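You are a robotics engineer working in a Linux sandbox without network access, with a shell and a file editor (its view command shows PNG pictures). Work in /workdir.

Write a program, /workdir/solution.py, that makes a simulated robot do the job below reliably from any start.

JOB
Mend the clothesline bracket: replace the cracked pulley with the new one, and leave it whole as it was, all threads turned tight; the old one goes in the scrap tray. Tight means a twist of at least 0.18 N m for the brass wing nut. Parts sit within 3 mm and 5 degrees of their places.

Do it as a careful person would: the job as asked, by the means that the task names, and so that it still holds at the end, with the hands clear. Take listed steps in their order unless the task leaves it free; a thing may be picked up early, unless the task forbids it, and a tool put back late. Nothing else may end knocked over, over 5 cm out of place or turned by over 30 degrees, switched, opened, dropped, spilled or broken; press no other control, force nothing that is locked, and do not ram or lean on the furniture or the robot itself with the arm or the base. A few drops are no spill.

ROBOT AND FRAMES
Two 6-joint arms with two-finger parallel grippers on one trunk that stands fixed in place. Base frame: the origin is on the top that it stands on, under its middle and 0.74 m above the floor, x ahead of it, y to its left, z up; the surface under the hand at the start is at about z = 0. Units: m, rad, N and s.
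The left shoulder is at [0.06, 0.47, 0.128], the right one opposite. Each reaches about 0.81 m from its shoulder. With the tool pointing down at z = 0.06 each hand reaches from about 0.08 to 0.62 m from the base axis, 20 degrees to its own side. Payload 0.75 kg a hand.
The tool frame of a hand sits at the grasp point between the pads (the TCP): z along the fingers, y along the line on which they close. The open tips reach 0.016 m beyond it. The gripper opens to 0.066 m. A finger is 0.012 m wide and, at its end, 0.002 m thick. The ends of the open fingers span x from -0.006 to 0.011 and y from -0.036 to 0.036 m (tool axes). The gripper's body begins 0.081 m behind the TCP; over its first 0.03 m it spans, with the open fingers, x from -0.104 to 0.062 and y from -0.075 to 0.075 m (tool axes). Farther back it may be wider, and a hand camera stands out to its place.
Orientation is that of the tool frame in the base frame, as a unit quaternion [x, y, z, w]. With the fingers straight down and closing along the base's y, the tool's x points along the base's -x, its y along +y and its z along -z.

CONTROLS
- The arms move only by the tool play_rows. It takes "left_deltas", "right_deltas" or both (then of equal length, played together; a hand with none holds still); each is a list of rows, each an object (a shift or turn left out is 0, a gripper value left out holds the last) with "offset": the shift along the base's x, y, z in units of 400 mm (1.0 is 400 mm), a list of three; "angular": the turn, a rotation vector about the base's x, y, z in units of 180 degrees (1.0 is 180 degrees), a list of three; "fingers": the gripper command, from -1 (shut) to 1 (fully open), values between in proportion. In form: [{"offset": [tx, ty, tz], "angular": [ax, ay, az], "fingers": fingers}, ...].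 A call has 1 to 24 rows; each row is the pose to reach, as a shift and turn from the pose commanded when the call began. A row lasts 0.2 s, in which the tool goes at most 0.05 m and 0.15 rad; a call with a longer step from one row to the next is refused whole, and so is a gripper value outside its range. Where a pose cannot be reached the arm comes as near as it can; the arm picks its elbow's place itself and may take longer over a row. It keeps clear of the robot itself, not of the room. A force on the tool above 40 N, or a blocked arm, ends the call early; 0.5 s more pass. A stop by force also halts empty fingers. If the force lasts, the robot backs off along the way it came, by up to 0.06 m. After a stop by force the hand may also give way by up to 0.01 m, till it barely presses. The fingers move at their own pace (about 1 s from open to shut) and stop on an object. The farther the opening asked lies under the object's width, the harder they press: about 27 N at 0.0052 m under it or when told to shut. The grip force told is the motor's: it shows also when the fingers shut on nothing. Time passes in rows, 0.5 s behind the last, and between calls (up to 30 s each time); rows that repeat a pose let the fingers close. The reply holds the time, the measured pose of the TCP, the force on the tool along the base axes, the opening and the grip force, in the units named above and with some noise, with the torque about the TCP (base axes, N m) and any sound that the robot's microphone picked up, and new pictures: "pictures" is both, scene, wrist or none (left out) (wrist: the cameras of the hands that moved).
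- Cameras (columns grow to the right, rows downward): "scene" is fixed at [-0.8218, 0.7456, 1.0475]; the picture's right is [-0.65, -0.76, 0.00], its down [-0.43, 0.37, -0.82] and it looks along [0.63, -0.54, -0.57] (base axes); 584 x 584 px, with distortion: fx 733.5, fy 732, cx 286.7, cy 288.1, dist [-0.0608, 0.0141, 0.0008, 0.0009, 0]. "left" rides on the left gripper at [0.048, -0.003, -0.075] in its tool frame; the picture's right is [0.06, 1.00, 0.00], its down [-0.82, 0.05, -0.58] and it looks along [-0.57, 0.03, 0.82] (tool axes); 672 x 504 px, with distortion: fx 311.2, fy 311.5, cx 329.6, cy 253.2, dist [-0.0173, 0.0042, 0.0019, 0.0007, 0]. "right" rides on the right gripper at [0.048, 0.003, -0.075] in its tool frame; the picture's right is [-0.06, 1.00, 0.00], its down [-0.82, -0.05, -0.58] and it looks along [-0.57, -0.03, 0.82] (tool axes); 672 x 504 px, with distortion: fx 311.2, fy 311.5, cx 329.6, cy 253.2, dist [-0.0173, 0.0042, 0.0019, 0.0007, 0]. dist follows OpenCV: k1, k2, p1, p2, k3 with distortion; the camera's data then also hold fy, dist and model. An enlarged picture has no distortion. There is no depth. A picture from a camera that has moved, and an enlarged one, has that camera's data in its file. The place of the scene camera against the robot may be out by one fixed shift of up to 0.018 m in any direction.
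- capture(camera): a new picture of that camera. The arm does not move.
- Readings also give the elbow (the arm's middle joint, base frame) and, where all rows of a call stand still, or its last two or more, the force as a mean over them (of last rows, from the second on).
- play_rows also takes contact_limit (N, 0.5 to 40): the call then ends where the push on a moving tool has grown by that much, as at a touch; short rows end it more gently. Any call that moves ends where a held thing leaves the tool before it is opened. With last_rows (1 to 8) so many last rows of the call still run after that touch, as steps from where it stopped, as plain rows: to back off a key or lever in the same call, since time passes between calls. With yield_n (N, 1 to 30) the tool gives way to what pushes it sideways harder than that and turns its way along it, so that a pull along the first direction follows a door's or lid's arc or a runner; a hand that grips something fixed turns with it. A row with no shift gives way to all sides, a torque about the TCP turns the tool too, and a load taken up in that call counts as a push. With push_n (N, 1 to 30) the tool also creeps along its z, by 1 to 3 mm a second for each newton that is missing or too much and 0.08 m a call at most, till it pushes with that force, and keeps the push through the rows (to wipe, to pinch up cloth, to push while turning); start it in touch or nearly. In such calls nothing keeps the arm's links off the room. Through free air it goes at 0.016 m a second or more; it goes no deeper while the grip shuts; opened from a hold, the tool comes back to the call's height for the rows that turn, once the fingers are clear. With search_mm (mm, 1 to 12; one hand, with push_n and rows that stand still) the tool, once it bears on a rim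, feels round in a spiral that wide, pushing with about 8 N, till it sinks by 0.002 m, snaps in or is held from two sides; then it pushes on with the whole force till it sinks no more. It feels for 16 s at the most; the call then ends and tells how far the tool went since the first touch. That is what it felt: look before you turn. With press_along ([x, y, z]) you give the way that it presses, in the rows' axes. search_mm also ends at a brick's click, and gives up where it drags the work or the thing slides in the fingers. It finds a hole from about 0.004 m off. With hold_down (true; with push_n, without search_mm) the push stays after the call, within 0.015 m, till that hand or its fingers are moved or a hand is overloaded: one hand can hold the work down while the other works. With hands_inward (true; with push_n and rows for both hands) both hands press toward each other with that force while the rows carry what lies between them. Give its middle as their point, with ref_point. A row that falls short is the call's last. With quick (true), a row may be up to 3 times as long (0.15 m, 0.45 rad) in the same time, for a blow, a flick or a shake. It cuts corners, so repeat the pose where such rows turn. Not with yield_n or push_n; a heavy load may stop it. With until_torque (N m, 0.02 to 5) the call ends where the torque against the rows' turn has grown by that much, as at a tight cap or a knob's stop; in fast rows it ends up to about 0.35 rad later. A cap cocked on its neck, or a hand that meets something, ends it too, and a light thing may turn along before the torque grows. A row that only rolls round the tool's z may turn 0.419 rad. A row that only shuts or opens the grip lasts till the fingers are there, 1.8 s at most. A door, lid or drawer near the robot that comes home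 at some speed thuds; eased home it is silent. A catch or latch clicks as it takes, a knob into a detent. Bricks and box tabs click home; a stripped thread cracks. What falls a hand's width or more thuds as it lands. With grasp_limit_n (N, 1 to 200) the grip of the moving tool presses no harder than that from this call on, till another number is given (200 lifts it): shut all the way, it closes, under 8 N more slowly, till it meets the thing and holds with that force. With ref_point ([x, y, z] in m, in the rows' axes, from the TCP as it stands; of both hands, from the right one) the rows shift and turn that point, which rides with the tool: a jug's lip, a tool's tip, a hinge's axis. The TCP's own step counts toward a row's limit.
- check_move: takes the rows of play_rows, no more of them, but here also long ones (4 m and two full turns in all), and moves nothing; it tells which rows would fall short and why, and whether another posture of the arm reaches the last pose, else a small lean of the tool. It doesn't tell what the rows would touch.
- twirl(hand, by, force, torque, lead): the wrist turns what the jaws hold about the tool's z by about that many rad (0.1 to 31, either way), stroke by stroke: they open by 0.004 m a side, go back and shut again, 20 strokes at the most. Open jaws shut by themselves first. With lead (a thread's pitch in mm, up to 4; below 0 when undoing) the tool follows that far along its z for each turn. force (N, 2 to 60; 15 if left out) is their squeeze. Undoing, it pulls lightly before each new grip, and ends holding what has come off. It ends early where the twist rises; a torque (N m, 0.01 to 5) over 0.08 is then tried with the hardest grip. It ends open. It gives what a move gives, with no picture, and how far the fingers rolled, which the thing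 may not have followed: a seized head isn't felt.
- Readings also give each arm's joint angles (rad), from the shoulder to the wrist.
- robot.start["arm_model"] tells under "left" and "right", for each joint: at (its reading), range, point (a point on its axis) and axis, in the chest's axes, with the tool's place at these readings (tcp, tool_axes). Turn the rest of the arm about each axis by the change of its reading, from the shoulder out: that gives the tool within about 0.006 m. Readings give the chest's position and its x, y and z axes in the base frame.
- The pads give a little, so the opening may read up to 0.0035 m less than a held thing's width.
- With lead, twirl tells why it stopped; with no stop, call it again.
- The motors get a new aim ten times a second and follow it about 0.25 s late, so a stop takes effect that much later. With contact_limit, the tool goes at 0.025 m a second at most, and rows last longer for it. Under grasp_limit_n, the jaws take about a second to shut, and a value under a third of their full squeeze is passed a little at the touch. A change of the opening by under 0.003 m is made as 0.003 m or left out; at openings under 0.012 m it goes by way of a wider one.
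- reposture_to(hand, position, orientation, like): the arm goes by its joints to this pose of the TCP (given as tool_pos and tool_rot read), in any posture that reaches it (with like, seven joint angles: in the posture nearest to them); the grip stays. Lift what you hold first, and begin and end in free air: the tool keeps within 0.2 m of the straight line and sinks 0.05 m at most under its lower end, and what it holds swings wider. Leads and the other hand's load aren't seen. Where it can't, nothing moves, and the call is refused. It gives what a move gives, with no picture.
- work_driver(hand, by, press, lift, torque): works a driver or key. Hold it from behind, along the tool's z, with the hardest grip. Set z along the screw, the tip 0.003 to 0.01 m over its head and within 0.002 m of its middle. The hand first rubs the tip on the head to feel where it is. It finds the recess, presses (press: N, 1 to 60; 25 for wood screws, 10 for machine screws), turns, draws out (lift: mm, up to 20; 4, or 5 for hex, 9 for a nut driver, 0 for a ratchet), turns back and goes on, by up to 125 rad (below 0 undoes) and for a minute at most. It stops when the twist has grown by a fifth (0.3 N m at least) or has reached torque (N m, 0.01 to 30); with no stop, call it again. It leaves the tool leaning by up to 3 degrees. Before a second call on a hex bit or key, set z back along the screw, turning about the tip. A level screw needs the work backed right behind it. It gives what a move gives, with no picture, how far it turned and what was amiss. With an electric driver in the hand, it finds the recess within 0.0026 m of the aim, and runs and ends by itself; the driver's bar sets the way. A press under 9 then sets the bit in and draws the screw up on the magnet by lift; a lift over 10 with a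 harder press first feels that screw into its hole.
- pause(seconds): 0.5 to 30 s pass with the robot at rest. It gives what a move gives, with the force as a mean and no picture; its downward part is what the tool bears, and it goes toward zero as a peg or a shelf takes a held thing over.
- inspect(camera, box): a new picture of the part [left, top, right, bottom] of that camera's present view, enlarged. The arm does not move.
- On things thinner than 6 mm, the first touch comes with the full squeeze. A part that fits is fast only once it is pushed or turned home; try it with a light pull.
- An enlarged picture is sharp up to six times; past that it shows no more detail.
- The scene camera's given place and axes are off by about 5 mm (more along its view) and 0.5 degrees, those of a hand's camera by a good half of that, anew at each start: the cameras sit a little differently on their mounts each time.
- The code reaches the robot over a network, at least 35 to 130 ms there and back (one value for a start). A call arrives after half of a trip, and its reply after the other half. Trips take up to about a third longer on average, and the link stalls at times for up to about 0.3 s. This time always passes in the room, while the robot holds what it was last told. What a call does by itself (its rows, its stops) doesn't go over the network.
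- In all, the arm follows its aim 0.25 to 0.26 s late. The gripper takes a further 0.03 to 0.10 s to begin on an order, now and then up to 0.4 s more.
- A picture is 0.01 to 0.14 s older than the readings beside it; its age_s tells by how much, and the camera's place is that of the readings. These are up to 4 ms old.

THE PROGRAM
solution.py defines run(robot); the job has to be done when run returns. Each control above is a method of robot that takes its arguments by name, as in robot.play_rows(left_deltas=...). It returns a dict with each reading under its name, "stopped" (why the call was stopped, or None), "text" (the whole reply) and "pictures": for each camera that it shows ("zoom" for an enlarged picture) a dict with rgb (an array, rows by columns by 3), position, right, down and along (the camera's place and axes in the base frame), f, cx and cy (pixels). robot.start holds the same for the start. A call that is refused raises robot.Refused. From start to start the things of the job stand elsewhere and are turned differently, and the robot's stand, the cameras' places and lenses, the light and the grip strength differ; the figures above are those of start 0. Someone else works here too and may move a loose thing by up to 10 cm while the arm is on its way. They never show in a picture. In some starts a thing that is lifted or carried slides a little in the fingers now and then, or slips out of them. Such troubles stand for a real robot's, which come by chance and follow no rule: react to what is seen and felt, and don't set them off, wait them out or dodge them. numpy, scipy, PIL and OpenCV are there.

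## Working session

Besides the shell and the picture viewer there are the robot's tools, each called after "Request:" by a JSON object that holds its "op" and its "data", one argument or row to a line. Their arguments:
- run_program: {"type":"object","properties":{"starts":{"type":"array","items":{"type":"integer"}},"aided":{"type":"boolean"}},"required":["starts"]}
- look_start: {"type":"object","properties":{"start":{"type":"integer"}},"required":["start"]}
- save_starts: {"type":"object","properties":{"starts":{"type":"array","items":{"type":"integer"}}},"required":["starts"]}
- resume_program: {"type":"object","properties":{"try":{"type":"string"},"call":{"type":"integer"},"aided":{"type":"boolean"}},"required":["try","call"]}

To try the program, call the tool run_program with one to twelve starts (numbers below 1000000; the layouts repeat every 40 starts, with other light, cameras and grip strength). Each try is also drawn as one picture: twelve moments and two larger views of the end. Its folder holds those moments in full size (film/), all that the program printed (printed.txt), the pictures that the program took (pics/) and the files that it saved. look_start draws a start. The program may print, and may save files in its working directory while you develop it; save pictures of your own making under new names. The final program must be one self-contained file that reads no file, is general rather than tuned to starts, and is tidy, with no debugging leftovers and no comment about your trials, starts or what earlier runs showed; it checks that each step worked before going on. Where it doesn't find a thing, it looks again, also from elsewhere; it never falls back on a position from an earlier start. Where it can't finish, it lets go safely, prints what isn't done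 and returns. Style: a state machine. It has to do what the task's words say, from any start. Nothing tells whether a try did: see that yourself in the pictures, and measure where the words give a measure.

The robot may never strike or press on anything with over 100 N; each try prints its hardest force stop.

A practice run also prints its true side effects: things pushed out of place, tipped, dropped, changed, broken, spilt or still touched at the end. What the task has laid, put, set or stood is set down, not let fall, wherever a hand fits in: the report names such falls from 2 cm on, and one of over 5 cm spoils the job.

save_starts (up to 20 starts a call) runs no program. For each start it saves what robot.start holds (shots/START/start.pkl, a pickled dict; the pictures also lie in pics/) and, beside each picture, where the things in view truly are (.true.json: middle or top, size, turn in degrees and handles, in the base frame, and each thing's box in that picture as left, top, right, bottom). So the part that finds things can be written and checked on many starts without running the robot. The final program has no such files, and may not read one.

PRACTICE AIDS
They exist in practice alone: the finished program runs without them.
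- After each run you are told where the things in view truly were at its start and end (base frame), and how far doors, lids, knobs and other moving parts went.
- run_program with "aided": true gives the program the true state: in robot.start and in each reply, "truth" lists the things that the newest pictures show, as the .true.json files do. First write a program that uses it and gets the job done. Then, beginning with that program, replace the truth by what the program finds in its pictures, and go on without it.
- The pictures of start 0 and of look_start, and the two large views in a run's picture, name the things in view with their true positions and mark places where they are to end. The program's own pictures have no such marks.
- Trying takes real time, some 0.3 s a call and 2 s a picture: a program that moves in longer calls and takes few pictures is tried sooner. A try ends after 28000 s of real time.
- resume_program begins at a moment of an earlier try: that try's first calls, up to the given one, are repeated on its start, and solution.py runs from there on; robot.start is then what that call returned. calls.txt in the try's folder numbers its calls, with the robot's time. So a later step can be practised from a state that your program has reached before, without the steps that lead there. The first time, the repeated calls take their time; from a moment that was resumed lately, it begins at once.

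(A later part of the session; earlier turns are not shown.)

```bash
cd /workdir/dev; cat src/50_plan.py
```

```text
# ---------------------------------------------------------------- planning

# A hand's pose at a thing, and the way (a unit vector) along which it comes and goes.
Move = namedtuple('Move', 'cost arm pose way')
NO_MOVE = Move(np.inf, None, None, None)
HOVER = 0.075
LEAN = 0.73         # the most that a hand may lean at the table
RAKE = 0.008        # the opening of the fingers when their tips rake a thing along
COLUMN = disc(28, range(0, 127, 14), corners=16)      # the space that a pulley sweeps on its way down


def crowding(distances):
    """What it costs to come that near to the obstacles (the last axis)."""
    cost = 3 * (np.clip(1 - distances / 0.025, 0, None) ** 2 + np.clip(1 - distances / 0.005, 0, None) ** 2).sum(axis=-1)
    return np.where(distances.min(axis=-1) < -0.003, np.inf, cost)


class Planner:
    """Chooses hands, grasps, free spots and routes."""

    def __init__(self, room):
        self.room = room

    def best(self, options, clouds, without):
        """The cheapest of the moves that the robot can make.  clouds(move) is the space that one sweeps."""
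        options = [move._replace(cost=move.cost + max(move.arm.strain(shifted(move.pose, move.way * step)) for step in (0, HOVER)))
                   for move in options]
        options = sorted((move for move in options if move.cost < np.inf), key=lambda move: move.cost)[:160]
        if not options:
            return NO_MOVE
        costs = crowding(self.room.distances(np.array([clouds(move) for move in options]), without))
        costs += [move.cost for move in options]
        refusals = 0
        for k in np.argsort(costs):
            _, arm, pose, way = options[k]
            if costs[k] == np.inf or refusals == 12:
                break
            low = arm.joints_for(pose, None, 0.1)
            high = None if low is None else arm.joints_for(shifted(pose, way * HOVER), low, 0.06)
            if high is not None:
                if arm.accepts(arm.overhead(high) + arm.line(high, low, 0.02), True):
                    return options[k]._replace(cost=costs[k])
                refusals += 1
        return NO_MOVE

    def pick(self, arm, thing, grasps):
        """The best of the grasps, coming from above or along the leaning fingers."""
        hand, loose = hand_points(thing.kind.opening), thing.place != 'seat'

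        def clouds(move):
            return np.vstack([apply(move.pose, hand) + move.way * step for step in (0, 0.02, 0.045, HOVER)]
                             + [apply(thing.pose, thing.kind.points) + move.way * step for step in (0.015, 0.03, 0.045, 0.06) if loose])
        options = []
        for grasp in grasps:
            pose = thing.pose @ grasp
            lean = np.pi - tilt_of(pose)
            cost = 2 * lean + 8 * max(np.pi - tilt_of(grasp) - LEAN, 0) + 0.05 * abs(yaw_from(arm.pose, pose))
            if lean < LEAN + 0.1:
                options += [Move(cost, arm, pose, way) for way in [UP] + [-pose[:3, 2]] * int(loose and lean > 0.1)]
        return self.best(options, clouds, [thing])

    def drag(self, arm, tray, shift):
        """The best pinch on the tray's wall for drawing it by shift."""
        hand = hand_points(TRAY.opening)
        options = [Move(0, arm, tray.pose @ grasp, UP) for grasp in TRAY.grasps[0]]
        return self.best(options, lambda move: np.vstack([apply(move.pose, hand) + UP * step + shift * share
                                                          for step in (0, 0.03, HOVER) for share in (0, 1)]), [tray])

    def rake(self, thing):
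        """The best stroke of the fingertips, from behind a thing, that draws it into the open: its start and its shift."""
        room, hand, points = self.room, hand_points(RAKE), apply(thing.pose, thing.kind.points)
        best, lengths = (NO_MOVE, None), np.linspace(0, 0.075, 6)
        for yaw in yaw_of(thing.pose) + angles(16):
            line = at(*points[:, :2].mean(axis=0), 0, yaw)
            along, across, high = apply(inverse(line), points).T
            space = room.distances(np.array([points + line[:3, 0] * length for length in lengths]), [thing]).min(axis=1)
            end = space.argmax()
            if high.min() > 0.01 or space[0] > min(0.07, space[end] - 0.012) or space[:end].min() < min(space[0], 0.004) - 0.002:
                continue
            behind, shift = along[abs(across) < 0.02].min() - 0.011, line[:3, 0] * (lengths[end] + 0.006)
            options = [Move(2 * lean + 100 * max(0.09 - space[end], 0), arm,
                            line @ at(behind - high.max() * np.tan(steep)) @ turned(y=lean) @ grasp_at(0.007, flip),
                            line[:3, :3] @ turn([0, steep, 0]) @ UP)
                       for arm in room.arms for lean in (0, 0.35, 0.7) for steep in {0, lean / 2} for flip in angles(2)]
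            move = self.best(options, lambda move: np.vstack([apply(move.pose, hand) + step for step in (
                move.way * HOVER, move.way * 0.04, move.way * 0.02, 0, shift / 2, shift, shift + UP * 0.05)]), [thing])
            if move.cost < best[0].cost:
                best = move, shift
        return best

    def put(self, arm, thing, in_hand, goals):
        """The best hand pose that brings the held thing to one of the goals, given as (cost, pose)."""
        hand, count = hand_points(thing.kind.opening), len(thing.kind.grasps[0])
        seated = any(goal[2, 3] > 0.05 for _, goal in goals)
        points = hand if seated else np.vstack([hand, apply(in_hand, thing.kind.points)])
        options = [Move(cost, arm, goal @ at(yaw=yaw) @ inverse(in_hand), UP) for cost, goal in goals for yaw in angles(count)]
        options = [move._replace(cost=move.cost + 0.1 * abs(yaw_from(arm.pose, move.pose))) for move in options]
        return self.best(options, lambda move: np.vstack([apply(move.pose, points) + UP * step
                                                          for step in (0, 0.02, 0.045, HOVER)]), [thing])

    @staticmethod
    def grasps(thing):
        """The thing's groups of grasps.  A tipped one is taken across its x axis, so that leaning stands it up."""
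        if tilt_of(thing.pose) < 0.6 or not thing.kind.tilts:
            return thing.kind.grasps
        x, y, z = apply(thing.pose, UP * thing.kind.girth[0])
        upright = inverse(thing.pose) @ at(x, y, max(z, apply(thing.pose, thing.kind.points)[:, 2].min() + 0.007) + 0.002, yaw_of(thing.pose))
        return [[upright @ turned(x=lean) @ grasp_at(0, yaw) for yaw in (-np.pi / 2, np.pi / 2)] for lean in np.linspace(-LEAN, LEAN, 7)]

    def transfer(self, thing, goals):
        """The best pick from which the same hand can go on to a goal, or else the best pick of all."""
        picks = sorted(((self.pick(arm, thing, grasps), grasps[0]) for arm in self.room.arms for grasps in self.grasps(thing)),
                       key=lambda entry: entry[0].cost)
        best, least = picks[0][0], picks[0][0].cost + 12
        for move, grasp in picks:
            if goals and move.cost < least:
                total = move.cost + self.put(move.arm, thing, inverse(grasp), goals).cost
                if total < least:
                    best, least = move, total
        return best

    def spots(self, thing, near, arms):
        """Free places on the table for the thing, as (cost, pose): near a pose, and within the arms' reach."""
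        room, steps = self.room, np.arange(-0.3, 0.31, 0.02)
        yaws = yaw_of(room.bracket) + angles(4)[:max(4 // len(thing.kind.grasps[0]), 1)]
        poses = [at(near[0, 3] + x, near[1, 3] + y, 0, yaw) for x in steps for y in steps for yaw in yaws]
        points = np.array([apply(pose, thing.kind.points) for pose in poses])
        space = np.minimum(room.distances(points, [thing], unknown=False).min(axis=1), room.lookup(room.margin, points).min(axis=1) - 0.02)
        costs = [3 * apart(pose, near) + 100 * max(0.05 - clear, 0) + 30 * max(0.12 - room.lookup(room.margin, pose[:3, 3]), 0)
                 + sum(arm.strain(pose @ grasp_at(0, 0)) for arm in arms)
                 if clear > 0.02 and pose[0, 3] > 0.06 and room.lookup(room.free, pose[:3, 3]) else np.inf
                 for pose, clear in zip(poses, space)]
        return [(costs[k], poses[k]) for k in np.argsort(costs)[:6 * len(yaws) + 4] if costs[k] < np.inf]

    def seats(self, thing):
        """The ways in which a thing fits its seat, as (cost, pose).  The bar should go back as it was."""
        yaws = angles(6, np.pi) if thing.kind is NUT else angles(2) if thing.kind is BAR else [0]
        return [(yaw * (thing.kind is BAR), self.room.seat_of(thing) @ at(yaw=yaw)) for yaw in yaws]

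    def tray_spots(self):
        """The places in the tray that are most open from above, as (cost, pose)."""
        room = self.room
        poses = [level(room.tray.pose) @ at(x, y, 0.004) for x in np.linspace(-0.021, 0.021, 7) for y in np.linspace(-0.016, 0.016, 5)]
        costs = crowding(room.distances(np.array([apply(pose, COLUMN) for pose in poses]), [room.old])) / 2
        return [(costs[k], poses[k]) for k in np.argsort(costs)[:6] if costs[k] < np.inf]

    def headroom(self, tray):
        """The space beside a pulley that comes down near the middle of a tray with that pose."""
        poses = [level(tray) @ at(x, y) for x in (-0.01, 0, 0.01) for y in (-0.006, 0, 0.006)]
        return self.room.distances(np.array([apply(pose, COLUMN) for pose in poses]), self.room.things, False).min(axis=1).max()

    def strokes(self, nut, last):
        """The hand's pose in the middle of the half turn in which it works the nut on its stud.

        The last stroke of tightening is shorter, and begins along the nut's wings.
        """
        seat, hand = self.room.seat_of(nut), hand_points(NUT.opening)
        yaws = yaw_from(seat, nut.pose) + 0.2 + angles(2) if last else angles(48)
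        phases = [0, -0.8, -1.65] if last else [0, 0.8, 1.65, 0.8, 0, -0.8, -1.65]
        options = [(arm, seat @ grasp_at(HUB, yaw)) for arm in self.room.arms for yaw in yaws]
        sweep = np.vstack([apply(turned(z=-phase), hand) for phase in np.linspace(-1.7, max(phases) + 0.05, 9)])
        costs = crowding(self.room.distances(np.array([apply(pose, sweep) for _, pose in options]), [nut]))
        costs += [arm.strain(pose) + 0.05 * abs(wrap(2 * yaw_of(inverse(seat) @ pose) + np.pi)) for arm, pose in options]
        for k in np.argsort(costs):
            arm, pose = options[k]
            joints = arm.joints_for(pose, None, 0.1) if costs[k] < np.inf else None
            high = None if joints is None else arm.joints_for(shifted(pose, UP * HOVER), joints, 0.06)
            if high is not None:
                rolls = [arm.rolled(joints, phase) for phase in phases]
                if abs(np.array(rolls)[:, 5]).max() < arm.limits[5, 1] - 0.08 and arm.accepts(arm.overhead(high) + rolls, True):
                    return Move(costs[k], arm, pose, UP)
        return NO_MOVE

    def route(self, arm, pose):
        """The joint angles at the corners of a clear way to the pose: up, across and down."""
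        end, start = arm.joints_for(pose), arm.where(arm.aim)
        if end is None:
            raise Trouble(f'the {arm.side} hand cannot reach {pose[:3, 3].round(3)}')
        points = hand_points(max(arm.width, 0.05))
        if arm.load:
            points = np.vstack([points, apply(arm.load.in_hand, arm.load.kind.points)])
        routes, least = [], np.inf
        heights = np.unique(np.maximum(np.arange(0.06, 0.34, 0.03), min(start[2, 3], pose[2, 3])))
        for cost, height, bow in sorted((3 * height + 4 * bow, height, bow) for height in heights for bow in (0, 0.07, 0.14)):
            if cost > least + 0.5:
                break
            a, b = (shifted(p, UP * max(height - p[2, 3], 0)) for p in (start, pose))
            stops = [arm.joints_for(a, arm.aim), arm.joints_for(b, end)]
            if bow and not any(stop is None for stop in stops):
                middle, joints = (a[:3, 3] + b[:3, 3]) / 2, (stops[0] + stops[1]) / 2
                away = middle * [1, 1, 0] + [0.02, 0, 0]
                stops.insert(1, arm.joints_for(frame(arm.where(joints)[:3, :3], middle + bow * away / np.linalg.norm(away)), joints))
            if any(stop is None for stop in stops):
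                continue
            swept = np.vstack([apply(p, points) for leg in zip(stops, stops[1:]) for p, _ in arm.between(*leg, 0.025)])
            distances = np.r_[self.room.distances(swept[None])[0], swept[:, 2].min()]
            routes.append((cost + crowding(distances - 0.008), stops + [end]))
            least = min(least, routes[-1][0])
        for cost, stops in sorted(routes, key=lambda route: route[0])[:6]:
            if cost < np.inf and arm.accepts([q for leg in zip([arm.aim] + stops, stops) for q in arm.line(*leg, 0.04)]):
                return stops
        raise Trouble(f'the {arm.side} hand has no clear way to {pose[:3, 3].round(3)}')
```

```bash
cd /workdir/dev; sed -n 1,260p src/60_job.py
```

```text
# ---------------------------------------------------------------- the job

class Job:
    """The state machine.  Each state is a method that returns the next state."""

    # Where a hand looks from, at a height that clears everything: x, distance to its own side, yaw, lean.
    LOOKOUTS = [(0.34, 0.2, 0, 0), (0.27, 0.17, 0, 0), (0.19, 0.17, 0, 0), (0.11, 0.17, 0, 0),
                (0.06, 0.2, 1.57, 0), (0.06, 0.2, 3.07, 0), (0.03, 0.2, 3.07, -0.3)]
    HIGH = 0.3
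    FIRM, TIGHT = 0.25, 0.36        # twists above the free-running reading: the least and the aim (0.18 N m is asked for)

    def __init__(self, robot):
        self.robot = robot
        self.arms = [Arm(robot, 'left'), Arm(robot, 'right')]
        self.room = Room(self.arms)
        self.plan = Planner(self.room)
        self.thing = None           # what the present state works on
        self.troubles = Counter()
        self.idle_twist = {arm: [] for arm in self.arms}
        self.tray_drawn = self.checked = False

    def run(self):
        state = self.survey
        for _ in range(150):
            try:
                state = state()
            except (Trouble, self.robot.Refused) as trouble:
                print(f'{state.__name__}: {trouble}')
                self.troubles[state.__name__, self.thing] += 1
                state = self.recover if max(self.troubles.values()) <= 8 else None
            if state is None:
                break
        self.finish()

    # ---- states

    def survey(self):
        """Align the cameras, then find the bracket, the tray, the new pulley and the free table."""
        room, views = self.room, []
        for arm in self.arms:
            arm.play(arm.line(arm.aim, arm.must_reach(self.home(arm), None), 0.04), 0.066)
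        for arm in self.arms:
            shots = [arm.capture()]
            shift = -0.03 * self.troubles['survey', None]
            for x, y, yaw, lean in self.LOOKOUTS + [(0.15, 0.25, 1.57, 0), (0.25, 0.4, 0, 0)]:
                pose = hand_down(x + shift * (x > 0.1), y * arm.outward, self.HIGH, -yaw * arm.outward, lean)
                arm.play(arm.line(arm.aim, arm.must_reach(pose, None), 0.04))
                if len(shots) <= len(self.LOOKOUTS):
                    shots.append(arm.capture())
            arm.gains = white_balance(shots[:5])
            if not any(arm.align_camera(shot) for shot in shots):
                raise Trouble(f'the {arm.side} camera does not show its fingers')
            views += [arm.view(shot) for shot in shots]
        if room.bracket is None and not room.find_bracket(views):
            raise Trouble('the bracket is not in sight')
        for thing in (room.tray, room.new):
            room.search(views, thing)
        room.map_table(views)
        return self.decide

    def decide(self):
        """Choose the next step from where the things are."""
        room = self.room
        to_swap = room.old.place == 'seat' or room.new.place != 'seat'
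        steps = [(self.find, thing, thing.place is None) for thing in reversed(room.things)]
        steps += [(self.lay_aside, thing, thing.place == 'astray') for thing in room.nuts]
        steps += [(self.unscrew, nut, nut.place == 'seat' and (to_swap or room.bar.place != 'seat')) for nut in room.nuts]
        steps += [(self.lay_aside, thing, thing.place == 'astray') for thing in (room.new, room.old, room.bar)]
        steps += [(self.lay_aside, room.bar, to_swap and room.bar.place == 'seat'),
                  (self.scrap, room.old, room.old.place != 'tray'),
                  (self.mount, room.new, room.new.place != 'seat'),
                  (self.mount, room.bar, room.bar.place != 'seat')]
        steps += [(self.mount, nut, nut.place != 'seat') for nut in room.nuts]
        steps += [(self.tighten, nut, not nut.tight) for nut in room.nuts]
        for state, self.thing, due in steps + [(self.inspect, None, not self.checked)]:
            if due:
                print(state.__name__, self.thing.name if self.thing else '')
                return state
        return None

    def find(self):
        """Look round for a thing that is not where it was, nearest places first, and then at it from close by."""
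        room, thing = self.room, self.thing
        fallen = thing.pose is not None and thing is not room.tray
        last = room.bracket if thing.pose is None else thing.pose
        points = [(x, y) for x in (-0.04, 0.07, 0.18, 0.29, 0.37) for y in np.arange(-0.36, 0.37, 0.18)]
        for point in [last[:2, 3]] + sorted(points, key=lambda point: apart(at(*point), last)):
            view = self.look_at(at(*point), 0.2 + 0.02 * (self.troubles['find', thing] % 3))
            if view and (room.search([view], thing, fallen) or thing.pose is not None and room.follow(view, thing)):
                room.classify(thing)
                view = self.look_at(thing.pose, thing.pose[2, 3] + 0.1)
                if not view or room.search([view], thing, fallen) or room.follow(view, thing):
                    room.classify(thing)
                    return self.decide
                thing.pose, thing.place = last, None
        raise Trouble(f'the {thing.name} is not in sight')

    def unscrew(self):
        nut = self.thing
        work = self.begin_strokes(nut)
        arm = work.arm
        for stroke in range(40):
            self.grip_nut(work, nut, 1)
            nut.tight, before = False, arm.pose
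            arm.twist(nut.pose[:3, 3], np.pi / 2 - self.phase(work), 0.0005)
            nut.pose = nut.pose @ at(yaw=yaw_from(before, arm.pose))
            if (stroke >= 12 or self.room.offset(nut)[2] > 0.004) and self.comes_off(arm):
                self.lift(arm, nut, UP, 0.03)
                self.set_aside(arm, nut)
                return self.decide
            arm.fingers(NUT.opening)
        raise Trouble('the wing nut does not come off')

    def lay_aside(self):
        arm = self.pick(self.thing, [])
        if arm:
            self.set_aside(arm, self.thing)
        return self.decide

    def scrap(self):
        """Put the cracked pulley in the tray."""
        room, old = self.room, self.thing
        if self.plan.headroom(room.tray.pose) < 0.008 and not self.tray_drawn and self.troubles['free_tray', room.tray] < 2:
            self.thing = room.tray
            return self.free_tray
        arm = self.pick(old, self.plan.tray_spots())
        for _ in range(4 if arm else 0):
            move = self.plan.put(arm, old, old.in_hand, self.plan.tray_spots())
            if move is NO_MOVE or move.cost > 40:
                self.set_aside(arm, old, self.arms)
                break
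            before = room.tray.pose
            self.travel(arm, shifted(move.pose, UP * (HOVER + 0.02)))
            view = self.look(arm)
            if not room.follow(view, room.tray) and not room.search([view], room.tray):
                self.set_aside(arm, old)
                room.tray.place = None
                break
            if apart(before, room.tray.pose) < 0.004 and abs(yaw_from(before, room.tray.pose)) < 0.1:
                self.set_down(arm, old, move.pose @ old.in_hand)
                break
        else:
            if arm:
                raise Trouble('the scrap tray does not stay in its place')
        return self.decide

    def free_tray(self):
        """Draw the tray a little way out from under the bracket."""
        room, tray = self.room, self.thing
        options = []
        for way, length in itertools.product(angles(16), (0.012, 0.02, 0.028, 0.036)):
            shift = length * at(yaw=way)[:3, 0]
            pose = shifted(tray.pose, shift)
            if room.distances(apply(pose, TRAY.points)[None], [tray]).min() > 0.006:
                options.append((length - 3 * min(self.plan.headroom(pose), 0.016), shift))
        for _, shift in sorted(options, key=lambda option: option[0])[:6]:
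            move = min((self.plan.drag(arm, tray, shift) for arm in self.arms), key=lambda move: move.cost)
            if move is not NO_MOVE:
                if self.close_on(move, tray):
                    self.tray_drawn = True
                    move.arm.settle(shifted(move.arm.pose, shift), 0.003)
                    self.release(move.arm, tray, 'table')
                return self.decide
        raise Trouble('the scrap tray cannot be drawn into the open')

    def mount(self):
        """Put the new pulley on its axle, the bar on its studs or a wing nut on its stud."""
        room, thing = self.room, self.thing
        arm = self.pick(thing, self.plan.seats(thing))
        if arm:
            move = self.plan.put(arm, thing, thing.in_hand, self.plan.seats(thing))
            if move is NO_MOVE:
                self.set_aside(arm, thing, self.arms)
            else:
                self.thread(arm, thing, move.pose, *{room.new: (0.027, 0), room.bar: (0.0245, 0)}.get(thing, (0.0145, 0.0065)))
                self.release(arm, thing, 'seat')
        return self.decide

    def tighten(self):
        nut, bears = self.thing, False
        work = self.begin_strokes(nut)
        for _ in range(24):
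            arm = work.arm
            self.grip_nut(work, nut, -1)
            height, before = self.room.offset(nut)[2], arm.pose
            twist = self.drive(work, nut, 0.004 * (height > 0.0045))
            nut.pose = nut.pose @ at(yaw=yaw_from(before, arm.pose))
            arm.fingers(NUT.opening)
            if twist > (self.FIRM if bears else self.TIGHT):
                arm.rise(0.055)
                nut.tight = True
                return self.decide if height < 0.003 else self.unscrew
            if twist > 0.1 and not bears:
                arm.rise(0.055)
                self.refind(arm, nut)
                work, bears = self.begin_strokes(nut, True) or self.begin_strokes(nut), True
        raise Trouble('the wing nut does not come tight')

    def inspect(self):
        """See once more that everything is where it belongs."""
        room = self.room
        for thing in room.nuts + [room.bar, room.tray, room.old]:
            view = self.look_at(thing.pose, thing.pose[2, 3] + 0.13)
            if view and not room.follow(view, thing):
                thing.place = None
            elif view:
                room.classify(thing)
        self.checked = all(thing.place == 'seat' for thing in room.nuts + [room.bar]) and room.old.place == 'tray'
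        return self.decide

    def recover(self):
        """Get both hands free and clear, and forget the place of the loose thing that gave trouble."""
        for arm in self.arms:
            thing = arm.load
            if thing and arm.width > 0.001:
                self.thing = thing
                if arm.rise(0.03, contact_limit=22):
                    self.set_aside(arm, thing)
                    continue
            if thing:
                thing.pose, thing.place = arm.pose @ thing.in_hand, None
            if arm.pose[2, 3] < 0.15:
                arm.let_go(self.thing.kind.opening if self.thing else 0.066)
                arm.rise(0.05)
            arm.load = None
        if self.thing and self.thing.place in ('table', 'astray'):
            self.thing.place = None
        return self.survey if not self.room.free.any() else self.decide

    def finish(self):
        room = self.room
        for arm in self.arms:
            try:
                if arm.load:
                    self.set_aside(arm, arm.load)
                if room.free.any():
                    self.travel(arm, self.home(arm))
            except (Trouble, self.robot.Refused) as trouble:
                print(f'finish: {trouble}')
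        undone = [f'the {thing.name} is not in its place' for thing in room.nuts + [room.bar, room.new] if thing.place != 'seat']
        undone += ['a wing nut is not tight' for nut in room.nuts if not nut.tight]
        undone += ['the cracked pulley is not in the scrap tray'] * (room.old.place != 'tray')
        print('Not done: ' + '; '.join(undone) if undone else 'Done: the bracket is mended.')

    # ---- steps that the states share

    def home(self, arm):
        return hand_down(0.25, 0.4 * arm.outward, self.HIGH)

    def travel(self, arm, pose, opening=None):
        """Take the hand to the pose, with the other one out of the way."""
        for other in self.arms:
            if other is not arm and apart(other.pose, self.home(other)) > 0.05:
                self.fly(other, self.home(other), None)
        self.fly(arm, pose, opening)

    def fly(self, arm, pose, opening):
        for stop in self.plan.route(arm, pose):
            if abs(stop - arm.aim).max() > 0.003:
                arm.play(arm.line(arm.aim, stop, 0.03), opening)
```

```bash
cd /workdir/dev; sed -n 260,500p src/60_job.py
```

```text
                arm.play(arm.line(arm.aim, stop, 0.03), opening)
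        if opening and abs(arm.width - opening) > 0.002:
            arm.fingers(opening)

    def look(self, arm):
        view = arm.view()
        self.room.align(view)
        self.room.furnish(view)
        return view

    def look_at(self, pose, height):
        """A view from above the pose, or None if no hand gets there."""
        hand = hand_points(0.066)
        options = [Move(0.1 * abs(wrap(yaw)) + 2 * abs(lean) + 0.5 * apart(arm.pose, pose), arm,
                        hand_down(*pose[:2, 3], 0, yaw, lean) @ at(z=-height), UP * 0.1)
                   for arm in self.arms for yaw in angles(8) for lean in (0, -0.4, 0.4)]
        move = self.plan.best(options, lambda move: apply(move.pose, hand), [])
        if move is NO_MOVE:
            return None
        self.travel(move.arm, move.pose, 0.066)
        return self.look(move.arm)

    def refind(self, arm, thing):
        """Look for the thing under the hand.  Gives how far it is from where it was thought to be."""
        room, view = self.room, self.look(arm)
        before = thing.pose
        if thing.kind is NUT and not view.inside(view.pixels(apply(inverse(view.pose), before[:3, 3])), 50):
            return 0.0
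        if not room.follow(view, thing) and (thing.place == 'seat' or not room.search([view], thing, thing is not room.tray)):
            thing.place = None
            raise Trouble(f'the {thing.name} is not where it was')
        return apart(before, thing.pose) + 0.02 * np.linalg.norm(gap(before, thing.pose)[3:])

    def close_on(self, move, thing):
        """Bring the fingers round the thing by sight and shut them.  Gives False if it has moved."""
        arm = move.arm
        grasp = inverse(thing.pose) @ move.pose
        self.travel(arm, shifted(move.pose, move.way * HOVER), thing.kind.opening)
        if self.refind(arm, thing) > 0.008:
            return False
        for height in (thing.kind.height + 0.008, 0, 0, 0):
            arm.settle(shifted(thing.pose @ grasp, move.way * height), 0.002 if height else 0.0012)
            if self.refind(arm, thing) > 0.008:
                arm.shift(move.way * 0.05)
                return False
            if np.linalg.norm(gap(thing.pose @ grasp, arm.pose)[:3]) < 0.002 or arm.force[2] > 8 and not height:
                break
        self.shut(arm, thing)
        return True

    @staticmethod
    def shut(arm, thing):
        thing.in_hand = inverse(arm.pose) @ thing.pose
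        arm.fingers(0.0)
        across = thing.kind.girth and abs(thing.in_hand[1, 0]) > 0.7
        if not -0.0045 < arm.width - (thing.kind.girth[1] if across else thing.kind.width) < 0.003:
            raise Trouble(f'the fingers missed the {thing.name} (opening {arm.width:.4f})')

    def lift(self, arm, thing, way, length):
        arm.load, thing.place = thing, 'hand'
        if not arm.shift(way * length, 0.006, contact_limit=22):
            arm.load = thing.place = None
            raise Trouble(f'the {thing.name} does not come free')
        thing.tight = False
        self.room.measure_hold(arm.view(), thing)

    def watch_load(self, arm):
        """Look at the held thing and at the bracket.  Gives the thing's offset from its seat."""
        view, thing = self.look(arm), arm.load
        if not self.room.measure_hold(view, thing):
            raise Trouble(f'the {thing.name} does not show in the fingers')
        thing.pose = view.tool @ thing.in_hand
        return self.room.offset(thing)

    def pick(self, thing, goals):
        """Pick the thing up, if possible with a hand that can go on to a goal.  Gives that arm or None."""
        move = self.plan.transfer(thing, goals)
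        if move.cost > 5 and self.rake(thing, move.cost + 2):
            return None
        if move is NO_MOVE:
            raise Trouble(f'no hand can get at the {thing.name}')
        if not self.close_on(move, thing):
            return None
        self.lift(move.arm, thing, move.way, 0.05)
        return move.arm

    def rake(self, thing, worth):
        """Draw a thing that lies hard by others into the open.  Gives False if that costs more than it is worth."""
        move, shift = self.plan.rake(thing)
        if move.cost >= worth:
            return False
        arm, before, start = move.arm, thing.pose, shifted(move.pose, move.way * 0.03)
        self.travel(arm, shifted(move.pose, move.way * HOVER), 0.05)
        arm.settle(start, 0.003)
        if self.refind(arm, thing) < 0.015:
            arm.fingers(RAKE)
            arm.settle(shifted(start, gap(thing.pose, before)[:3]), 0.002)
            arm.shift(-move.way * 0.03, 0.005, contact_limit=10)
            arm.shift(shift, 0.01, contact_limit=15)
            thing.pose, thing.place = shifted(thing.pose, shift), None
        arm.shift(move.way * 0.05)
        return True

    def set_aside(self, arm, thing, arms=None):
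        """Lay the held thing on a free part of the table that the given arms reach, as upright as it will go."""
        lean = np.arctan2(thing.in_hand[2, 1], -thing.in_hand[2, 2])
        stance = resting(thing.kind, at(), np.clip(lean, -LEAN, LEAN) - lean)
        move = self.plan.put(arm, thing, thing.in_hand @ inverse(stance), self.plan.spots(thing, arm.pose, arms or [arm]))
        if move is NO_MOVE:
            raise Trouble(f'there is no room for the {thing.name}')
        goal = move.pose @ thing.in_hand
        self.travel(arm, shifted(move.pose, UP * 0.05))
        self.set_down(arm, thing, goal)

    def set_down(self, arm, thing, goal):
        self.room.measure_hold(self.look(arm), thing)
        for height in (0.034, 0.004):
            arm.settle(shifted(goal, UP * height) @ inverse(thing.in_hand), 0.002)
        arm.shift(-0.008 * UP, 0.003)
        self.release(arm, thing, 'table')

    def thread(self, arm, thing, pose, length, rest):
        """Lower the held thing over a pin of that length, till it is rest above its seat."""
        room = self.room
        hover = thing.seat @ at(z=length + 0.006, yaw=yaw_from(room.seat_of(thing), pose @ thing.in_hand))
        self.travel(arm, shifted(pose, UP * (length + 0.03)))
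        self.watch_load(arm)
        for attempt in range(5):
            for _ in range(4):
                arm.settle(room.bracket @ hover @ inverse(thing.in_hand), 0.0008)
                offset = self.watch_load(arm)
                if np.hypot(*offset[:2]) < 0.001:
                    break
            # Seeking by feel would turn a wing nut in the fingers, so that is steered in by sight first.
            if thing.kind is NUT and attempt < 3:
                offset = self.steer_in(arm, offset, length, rest)
            else:
                for _ in range(2):
                    arm.seek()
                    offset = self.watch_load(arm)
                    if offset[2] < rest + 0.004 or np.hypot(*offset[:2]) > 0.004:
                        break
            if np.hypot(*offset[:2]) < 0.006 and offset[2] < rest + 0.004 and tilt_of(thing.pose) < 0.2:
                return
            arm.shift(UP * (length + 0.015 - offset[2]), 0.006)
            if np.pi - tilt_of(thing.in_hand) > 0.25 and thing.kind is NUT:
                break
        raise Trouble(f'the {thing.name} does not go on')

    def steer_in(self, arm, offset, length, rest):
        """Rest the held thing lightly on the pin's tip, nudge it to the middle till it sinks, and follow it down."""
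        arm.shift(UP * (length - 0.006 - offset[2]), 0.002)
        for _ in range(10):
            offset = self.watch_load(arm)
            aside = np.hypot(*offset[:2])
            if offset[2] < rest + 0.002 or aside > 0.005:
                break
            if offset[2] < length - 0.002 and aside < 0.0015:
                arm.shift(UP * (rest - offset[2]) / 1.5, 0.002)
            else:
                arm.shift(-offset * [1, 1, 0] * max(1, 0.001 / aside) - 0.0004 * UP)
        return offset

    def release(self, arm, thing, place):
        """Open the fingers, rise, and see where the thing has stayed."""
        arm.relax()
        thing.pose, thing.place = arm.pose @ thing.in_hand, place
        arm.let_go(thing.kind.opening)
        arm.rise(0.055)
        self.refind(arm, thing)
        self.room.classify(thing)

    def begin_strokes(self, nut, last=False):
        """Take a hand over the nut.  Gives the plan of its strokes, or None if there is none for the last one."""
        work = self.plan.strokes(nut, last)
        if work is NO_MOVE:
            if last:
                return None
            raise Trouble('no hand can work the wing nut')
        self.travel(work.arm, shifted(work.pose, UP * HOVER), NUT.opening)
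        self.refind(work.arm, nut)
        return work

    @staticmethod
    def phase(work):
        """How far the hand is turned from the middle of its stroke."""
        return yaw_from(work.pose, work.arm.where(work.arm.aim))

    def grip_nut(self, work, nut, sense):
        """Take the nut by its hub, along its wings, early in a stroke of that sense."""
        arm = work.arm
        for attempt in range(5):
            start = sense * max(wrap(sense * yaw_from(work.pose, nut.pose) + 0.45, np.pi) - 0.45, -np.pi / 2 - 0.08)
            pose = at(*nut.pose[:3, 3]) @ grasp_at(HUB + max(-self.room.offset(nut)[2], 0), yaw_of(work.pose) + np.pi + start)
            error, roll = apply(inverse(arm.pose), pose[:3, 3]), start - self.phase(work)
            if attempt and (abs(error) < [0.0015, 0.002, 0.0015]).all() and abs(roll) < 0.2:
                break
            if abs(roll) > 0.3:
                if error[2] < 0.02:
                    arm.shift(0.028 * UP, 0.03)
                arm.roll(roll)
            arm.settle(shifted(pose, UP * 0.026 * (error[2] > 0.04)))
            self.refind(arm, nut)
        self.shut(arm, nut)

    @staticmethod
    def comes_off(arm):
        """Pull lightly on the held nut.  If its thread still holds it, the hand goes back."""
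        start, height = arm.where(arm.aim), arm.pose[2, 3]
        for step in (0.007, 0.004, 0.004, 0.004, 0.004):
            arm.shift(step * UP)
            if arm.force[2] < -8:
                break
            if arm.pose[2, 3] - height > 0.007:
                return True
        arm.glide(start)
        return False

    def drive(self, work, nut, push):
        """Screw the nut down to the end of the stroke, or till it is tight.  Gives the twist that it bears.

        The hand aims deeper by push while it turns, to start the thread.
        """
        arm, pivot, idle, twists = work.arm, nut.pose[:3, 3], self.idle_twist[work.arm], [0.0, 0.0]
        if push:
            arm.shift(-push * UP)
        while (left := np.pi / 2 + self.phase(work)) > 0.06 and np.mean(twists[-2:]) < self.TIGHT and len(twists) < 50:
            if len(twists) % 16 != 2:
                arm.twist(pivot, -0.06)
            elif arm.twist(pivot, -left, -0.0005 * left / np.pi, until_torque=0.1):
                idle.append(arm.torque[2])
            twists.append(arm.torque[2] - (np.median(idle[-5:]) if idle else 0.15))
        if push:
            arm.shift(push * UP)
        return np.mean(twists[-2:])


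def run(robot):
    Job(robot).run()
```

```bash
cd /workdir/dev; cat t17.py; cat t11.py | head -50; nproc; cat dev_tail.py
```

```text
# replay logged nut searches with the present code
exec(open('/workdir/dev/t11.py').read().split("if __name__")[0])
import re
from multiprocessing import Pool
cv2.setNumThreads(1)
def one(r):
    f = r[8]; v, body, where, held, d = loadok(f); n = int(f.split('/')[1][1:5])
    l = [l for l in open('/workdir/runs/' + f.split('/')[0] + '/dbg.txt') if int(l.split()[0]) == n and 'search' in l][0]
    m = re.search(r'TRUE (\[.*?\]) y(-?\d+) t(\d+)', l); c = np.array(eval(m.group(1))) / 1e3
    room = Room([]); room.furnish = lambda *a, **k: None; room.bracket = [w for b, w in v.below if len(b) == len(BRACKET.body)][0]
    th = room.nuts[0]; th.pose = where
    for o in room.things: o.place = None
    for b, w in v.below:
        for o in room.things[1:]:
            if len(b) == len(o.kind.body) and b[-1].colour == o.kind.body[-1].colour and np.allclose(b[0].points[0], o.kind.body[0].points[0]): o.pose, o.place = w, 'table'
    t = time.time(); ok = room.search([v], th, True)
    return '%s was %s t%3.0f true t%s d%.2f -> %s' % (f, r[0], r[6], m.group(3), r[1], 't%.0f z%.0f err %.0f' % (np.degrees(tilt_of(th.pose)), th.pose[2, 3] * 1e3, 1e3 * np.linalg.norm(apply(th.pose, UP * 0.0105) - c)) if ok else 'none') + ' %.0fs' % (time.time() - t)
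R = pickle.load(open('/tmp/R.pkl', 'rb')); rng = np.random.default_rng(0)
S = [r for r in R if not r[0]][::2] + [r for r in R if r[0] and r[7] > 150][::3] + [r for r in R if r[0] and r[7] < 10][::2] + [r for r in R if r[0] and r[5] > 0.04 and r[7] > 10][::2]
with Pool() as p:
    for s in p.map(one, S, 1): print(s)
# replay ok follow pkls (picture from pics/): t11.py run/vNNNN_follow ...
exec(open('/workdir/dev/tv.py').read())
import os
def loadok(path):
    d = pickle.load(open(f'/workdir/runs/{path}.pkl', 'rb'))
    if d['pic'] is None:
        run, name = path.split('/'); n = int(name[1:5])
        caps = [int(l.split()[0]) for l in open(f'/workdir/runs/{run}/calls.txt') if l.strip().endswith('capture')]
        fs = sorted((f for f in glob.glob(f'/workdir/runs/{run}/pics/*.json') if not os.path.basename(f).startswith('000_') and 'true' not in f), key=lambda f: int(os.path.basename(f).split('_')[0]))
        f = fs[caps.index(n)]
        pic = json.load(open(f)); pic['rgb'] = cv2.imread(f[:-5] + '.png')[..., ::-1].copy(); d['pic'] = pic
    v = View(d['pic'], d['gains']); v.pose, v.tool = d['pose'], d['tool']
    P = lambda b: [Part(*p) for p in b]
    v.below = [(P(b), w) for b, w in d['below']]; v.above = [(P(b), w) for b, w in d['above']]; v.pic = d['pic']
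    return v, P(d['body']), d['where'], d['held'], d
if __name__ == '__main__':
    for name, guess in (('v0379_follow', at(0.327, 0.1976, 0, np.radians(94))), ('v0389_follow', at(0.3248, 0.1984, 0, np.radians(94))), ('v0394_follow', at(0.3365, 0.2131, -0.01, np.radians(97)))):
        v, body, where, held, d = loadok('030_start237/' + name)
        print(name, np.array(v.pic['position']), v.pose[:3, 3])
        for yaw in (0, np.pi / 2):
            s, p = v.match(TRAY.body, guess @ at(yaw=yaw), 40)
            q, r = Room.trace(v, TRAY.body, p, (0.01, 0.01, 0.004, 0.02, 0.02, 0.3))
            print('  ', round(s, 2), p[:3, 3], round(q), r[:3, 3], np.degrees(yaw_of(r)).round())
2


# ---- development instrumentation (not part of the final program) ----
import pickle as _pk, time as _time, builtins as _bi, os as _os
np.set_printoptions(precision=4, suppress=True, linewidth=250)
_LOG = open('dbg.txt', 'w'); _S = {'n': 0, 't': 0, 'truth': None, 'shot': 0, 'last': None, 'pic': None}
def dbg(*a): _bi.print('%4d %6.1f' % (_S['n'], _S['t']), *a, file=_LOG, flush=True)
class _Stop(Exception): pass
def print(*a):
    dbg('##', *a); t = ' '.join(str(x) for x in a)
    if ':' in t:
        _bi.print(_S['n'], t); _S['tr'] = _S.get('tr', 0) + 1
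        if _S['tr'] == MAX_TROUBLES: raise _Stop()
MAX_TROUBLES = 5
def _mm(v): return (np.asarray(v) * 1e3).round(1).tolist()
class _Rec:
    def __init__(s, robot): s._r = robot; s.start = robot.start; s.Refused = robot.Refused
    def __getattr__(s, name):
        f = getattr(s._r, name)
        def call(**k):
            _S['n'] += 1
            try: r = f(**k)
            except s.Refused as e: dbg('   REFUSED', name, str(e)[:200]); raise
            _S['t'] = r.get('time', _S['t'])
            if _S['t'] > 2700: dbg('## TIME'); raise _Stop()
            if name == 'capture': _S['truth'] = r.get('truth'); _S['pic'] = list(r['pictures'].values())[0]
            if name == 'check_move' and 'fall short' in r['text']: dbg('   check:', r['text'][:400])
            if name == 'play_rows':
                h = 'left' if 'left_deltas' in k else 'right'
                x = [l for l in r['text'].split('\n') if not l.startswith(('left_', 'right_', 'chest', 'time', 'truth', 'stops so')) and 'joints allow' not in l]
                o = {a: b for a, b in k.items() if 'deltas' not in a and a != 'press_along'}
                if x or o or np.linalg.norm(r[h + '_force']) > 22: dbg('   play', h, len(k[h + '_deltas']), o, _mm(r[h + '_tool_pos']), 'F', r[h + '_force'], 'Tz', r[h + '_torque'][2], 'w', r[h + '_width'], [l[:110] for l in x] or '')
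            return r
        return call
def _true(th, pose):
    key = {'wing nut': 'brass wing nut', 'new pulley': 'pulley'}.get(th.name, th.name)
    T = [t for t in _S['truth'] or [] if t['name'] == key and 'centre' in t]
    if not T or pose is None: return ''
    t = min(T, key=lambda t: np.linalg.norm(t['centre'] - pose[:3, 3])); c = apply(pose, UP * th.kind.height / 2)
    return 'TRUE %s y%d t%d err %s' % (_mm(t['centre']), t['yaw'], t['tilt'], _mm(c - t['centre']))
def _p(pose): return 'None' if pose is None else '%s y%.0f t%.1f' % (_mm(pose[:3, 3]), np.degrees(yaw_of(pose)), np.degrees(tilt_of(pose) if tilt_of(pose) < 2.2 else tilt_of(pose) - np.pi))
def _save(view, body, pose, held, tag, ok):
    if not hasattr(view, 'pic') or (ok and not _os.environ.get('ALL') and not SAVE_ALL): return
    pic = view.pic; K = np.eye(3); K[:2, :2] = np.diag(view.focus); K[:2, 2] = view.centre
    name = 'v%04d_%s%s' % (view.n, tag, '' if ok else '_FAIL')
    im = cv2.undistort(np.ascontiguousarray(pic['rgb']), K, np.array(pic['dist'], float))[..., ::-1].copy()
    for c, P, p, n in view.outline(body, pose, held):
        for a, b in zip(p, view.edges(c.colour, p, n, 2)): cv2.circle(im, (int(round(a[0])), int(round(a[1]))), 0, (255, 255, 0) if abs(b) < 1.2 else (255, 0, 255), -1)
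    cv2.imwrite(name + '.jpg', im, [1, 92])
    _pk.dump(dict(pic=pic if not ok else None, gains=view.arm.gains, pose=view.pose, tool=view.tool, below=[([tuple(p) for p in b], w) for b, w in view.below], above=[([tuple(p) for p in b], w) for b, w in view.above], body=[tuple(p) for p in body], where=pose, held=held), open(name + '.pkl', 'wb'))
def _wrap(cls, name):
    def deco(g):
        f = getattr(cls, name); raw = cls.__dict__[name]
        h = lambda *a, **k: g(f, *a, **k)
        h.__name__ = name
        setattr(cls, name, staticmethod(h) if isinstance(raw, staticmethod) else h)
    return deco
@_wrap(Arm, 'view')
def _(f, s, picture=None):
    v = f(s, picture); v.pic = picture or _S['pic']; v.n = _S['n']; return v
@_wrap(View, 'fit')
def _(f, s, *a, **k):
    r = f(s, *a, **k); _S['fit'] = '%.2f/%d' % (r.support, r.edges); _S['fits'] = _S.get('fits', []) + [_S['fit']]; return r
@_wrap(Room, 'align')
def _(f, s, view):
    a = view.arm; b = inverse(s.bracket) @ a.where(view.joints); _S['fits'] = []; ok = f(s, view)
    e = gap(inverse(s.bracket) @ a.where(view.joints), b)
    dbg('   align', a.side, ok, _S['fits'], _mm(e[:3]), np.degrees(e[3:]).round(1).tolist())
    if SAVE_ALL > 1: s.furnish(view, s.assembly()[1], bracket=False); _save(view, s.assembly()[0], s.bracket, False, 'align', True)
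    return ok
@_wrap(Room, 'follow')
def _(f, s, view, th):
    b = th.pose; _S['fits'] = []; ok = f(s, view, th)
    dbg('  follow', th.name, ok, _S['fits'], _p(th.pose), 'd', _mm(th.pose[:3, 3] - b[:3, 3]), 'tool', _mm(apply(inverse(view.tool), th.pose[:3, 3])), _true(th, th.pose)); _save(view, th.kind.body, th.pose, False, 'follow', ok); return ok
@_wrap(Room, 'search')
def _(f, s, views, th, *a):
    _S['fits'] = []; ok = f(s, views, th, *a); dbg('  search', th.name, ok, th.place, _S['fit'], _p(th.pose), _true(th, th.pose))
    if len(views) == 1 and th.pose is not None: _save(views[0], th.kind.body, th.pose, False, 'search', ok)
    return ok
@_wrap(Room, 'measure_hold')
def _(f, s, view, th):
    _S['fits'] = []; ok = f(s, view, th); w = view.tool @ th.in_hand
    dbg('  hold', th.name, ok, _S['fits'], _p(th.in_hand), 'w', view.width, 'at', _p(w), _true(th, w)); _save(view, th.kind.body, w, True, 'hold', ok); return ok
@_wrap(Job, 'watch_load')
def _(f, s, arm):
    o = f(s, arm); dbg('   offset', _mm(o)); return o
@_wrap(Arm, 'settle')
def _(f, s, pose, *a):
    n = _S['n']; f(s, pose, *a); dbg('   settle', _S['n'] - n, _p(pose), _mm(s.pose[:3, 3] - pose[:3, 3]), 'F', s.force.tolist())
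@_wrap(Arm, 'twist')
def _(f, s, pivot, angle, *a, **k):
    r = f(s, pivot, angle, *a, **k); dbg('   twist %.2f' % angle, 'Tz', s.torque[2], 'F', s.force.tolist(), 'w', s.width, 'j7 %.2f' % s.joints[5]); return r
@_wrap(Arm, 'shift')
def _(f, s, d, *a, **k):
    p = s.pose[:3, 3]; r = f(s, d, *a, **k); dbg('   shift', _mm(d), '->', _mm(s.pose[:3, 3] - p), 'F', s.force.tolist(), 'w', s.width, r); return r
@_wrap(Arm, 'rise')
def _(f, s, h, **k):
    p = s.pose; r = f(s, h, **k); dbg('   rise', 'in tool axes', _mm(apply(inverse(p), s.pose[:3, 3])), 'F', s.force.tolist()); return r
for _n in ('transfer', 'put', 'strokes', 'drag'):
    @_wrap(Planner, _n)
    def _(f, s, *a, _n=_n):
        t = _time.process_time(); m = f(s, *a); dbg(' plan', _n, 'none' if m.arm is None else '%s %.2f %s %s' % (m.arm.side, m.cost, _p(m.pose), m.way.round(2)), '%.1fs' % (_time.process_time() - t)); return m
@_wrap(Planner, 'rake')
def _(f, s, th):
    t = _time.process_time(); m, d = f(s, th); dbg(' plan rake', 'none' if m.arm is None else '%s %.2f %s %s %s' % (m.arm.side, m.cost, _p(m.pose), m.way.round(2), _mm(d)), '%.1fs' % (_time.process_time() - t)); return m, d
@_wrap(Planner, 'route')
def _(f, s, arm, pose):
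    t = _time.process_time(); r = f(s, arm, pose); dbg('  route', arm.side, [(arm.where(q)[:3, 3] * 1e3).round().astype(int).tolist() for q in r], '%.1fs' % (_time.process_time() - t)); return r
SAVE_ALL = 0
def run(robot):
    job = Job(_Rec(robot))
    try: job.run()
    except _Stop: pass
    except Exception:
        import traceback; dbg(traceback.format_exc()); _bi.print(traceback.format_exc()[-600:])
    dbg('bracket', _p(job.room.bracket), [a.slack for a in job.arms])
    _bi.print('calls', _S['n'], 'time', _S['t'])
```

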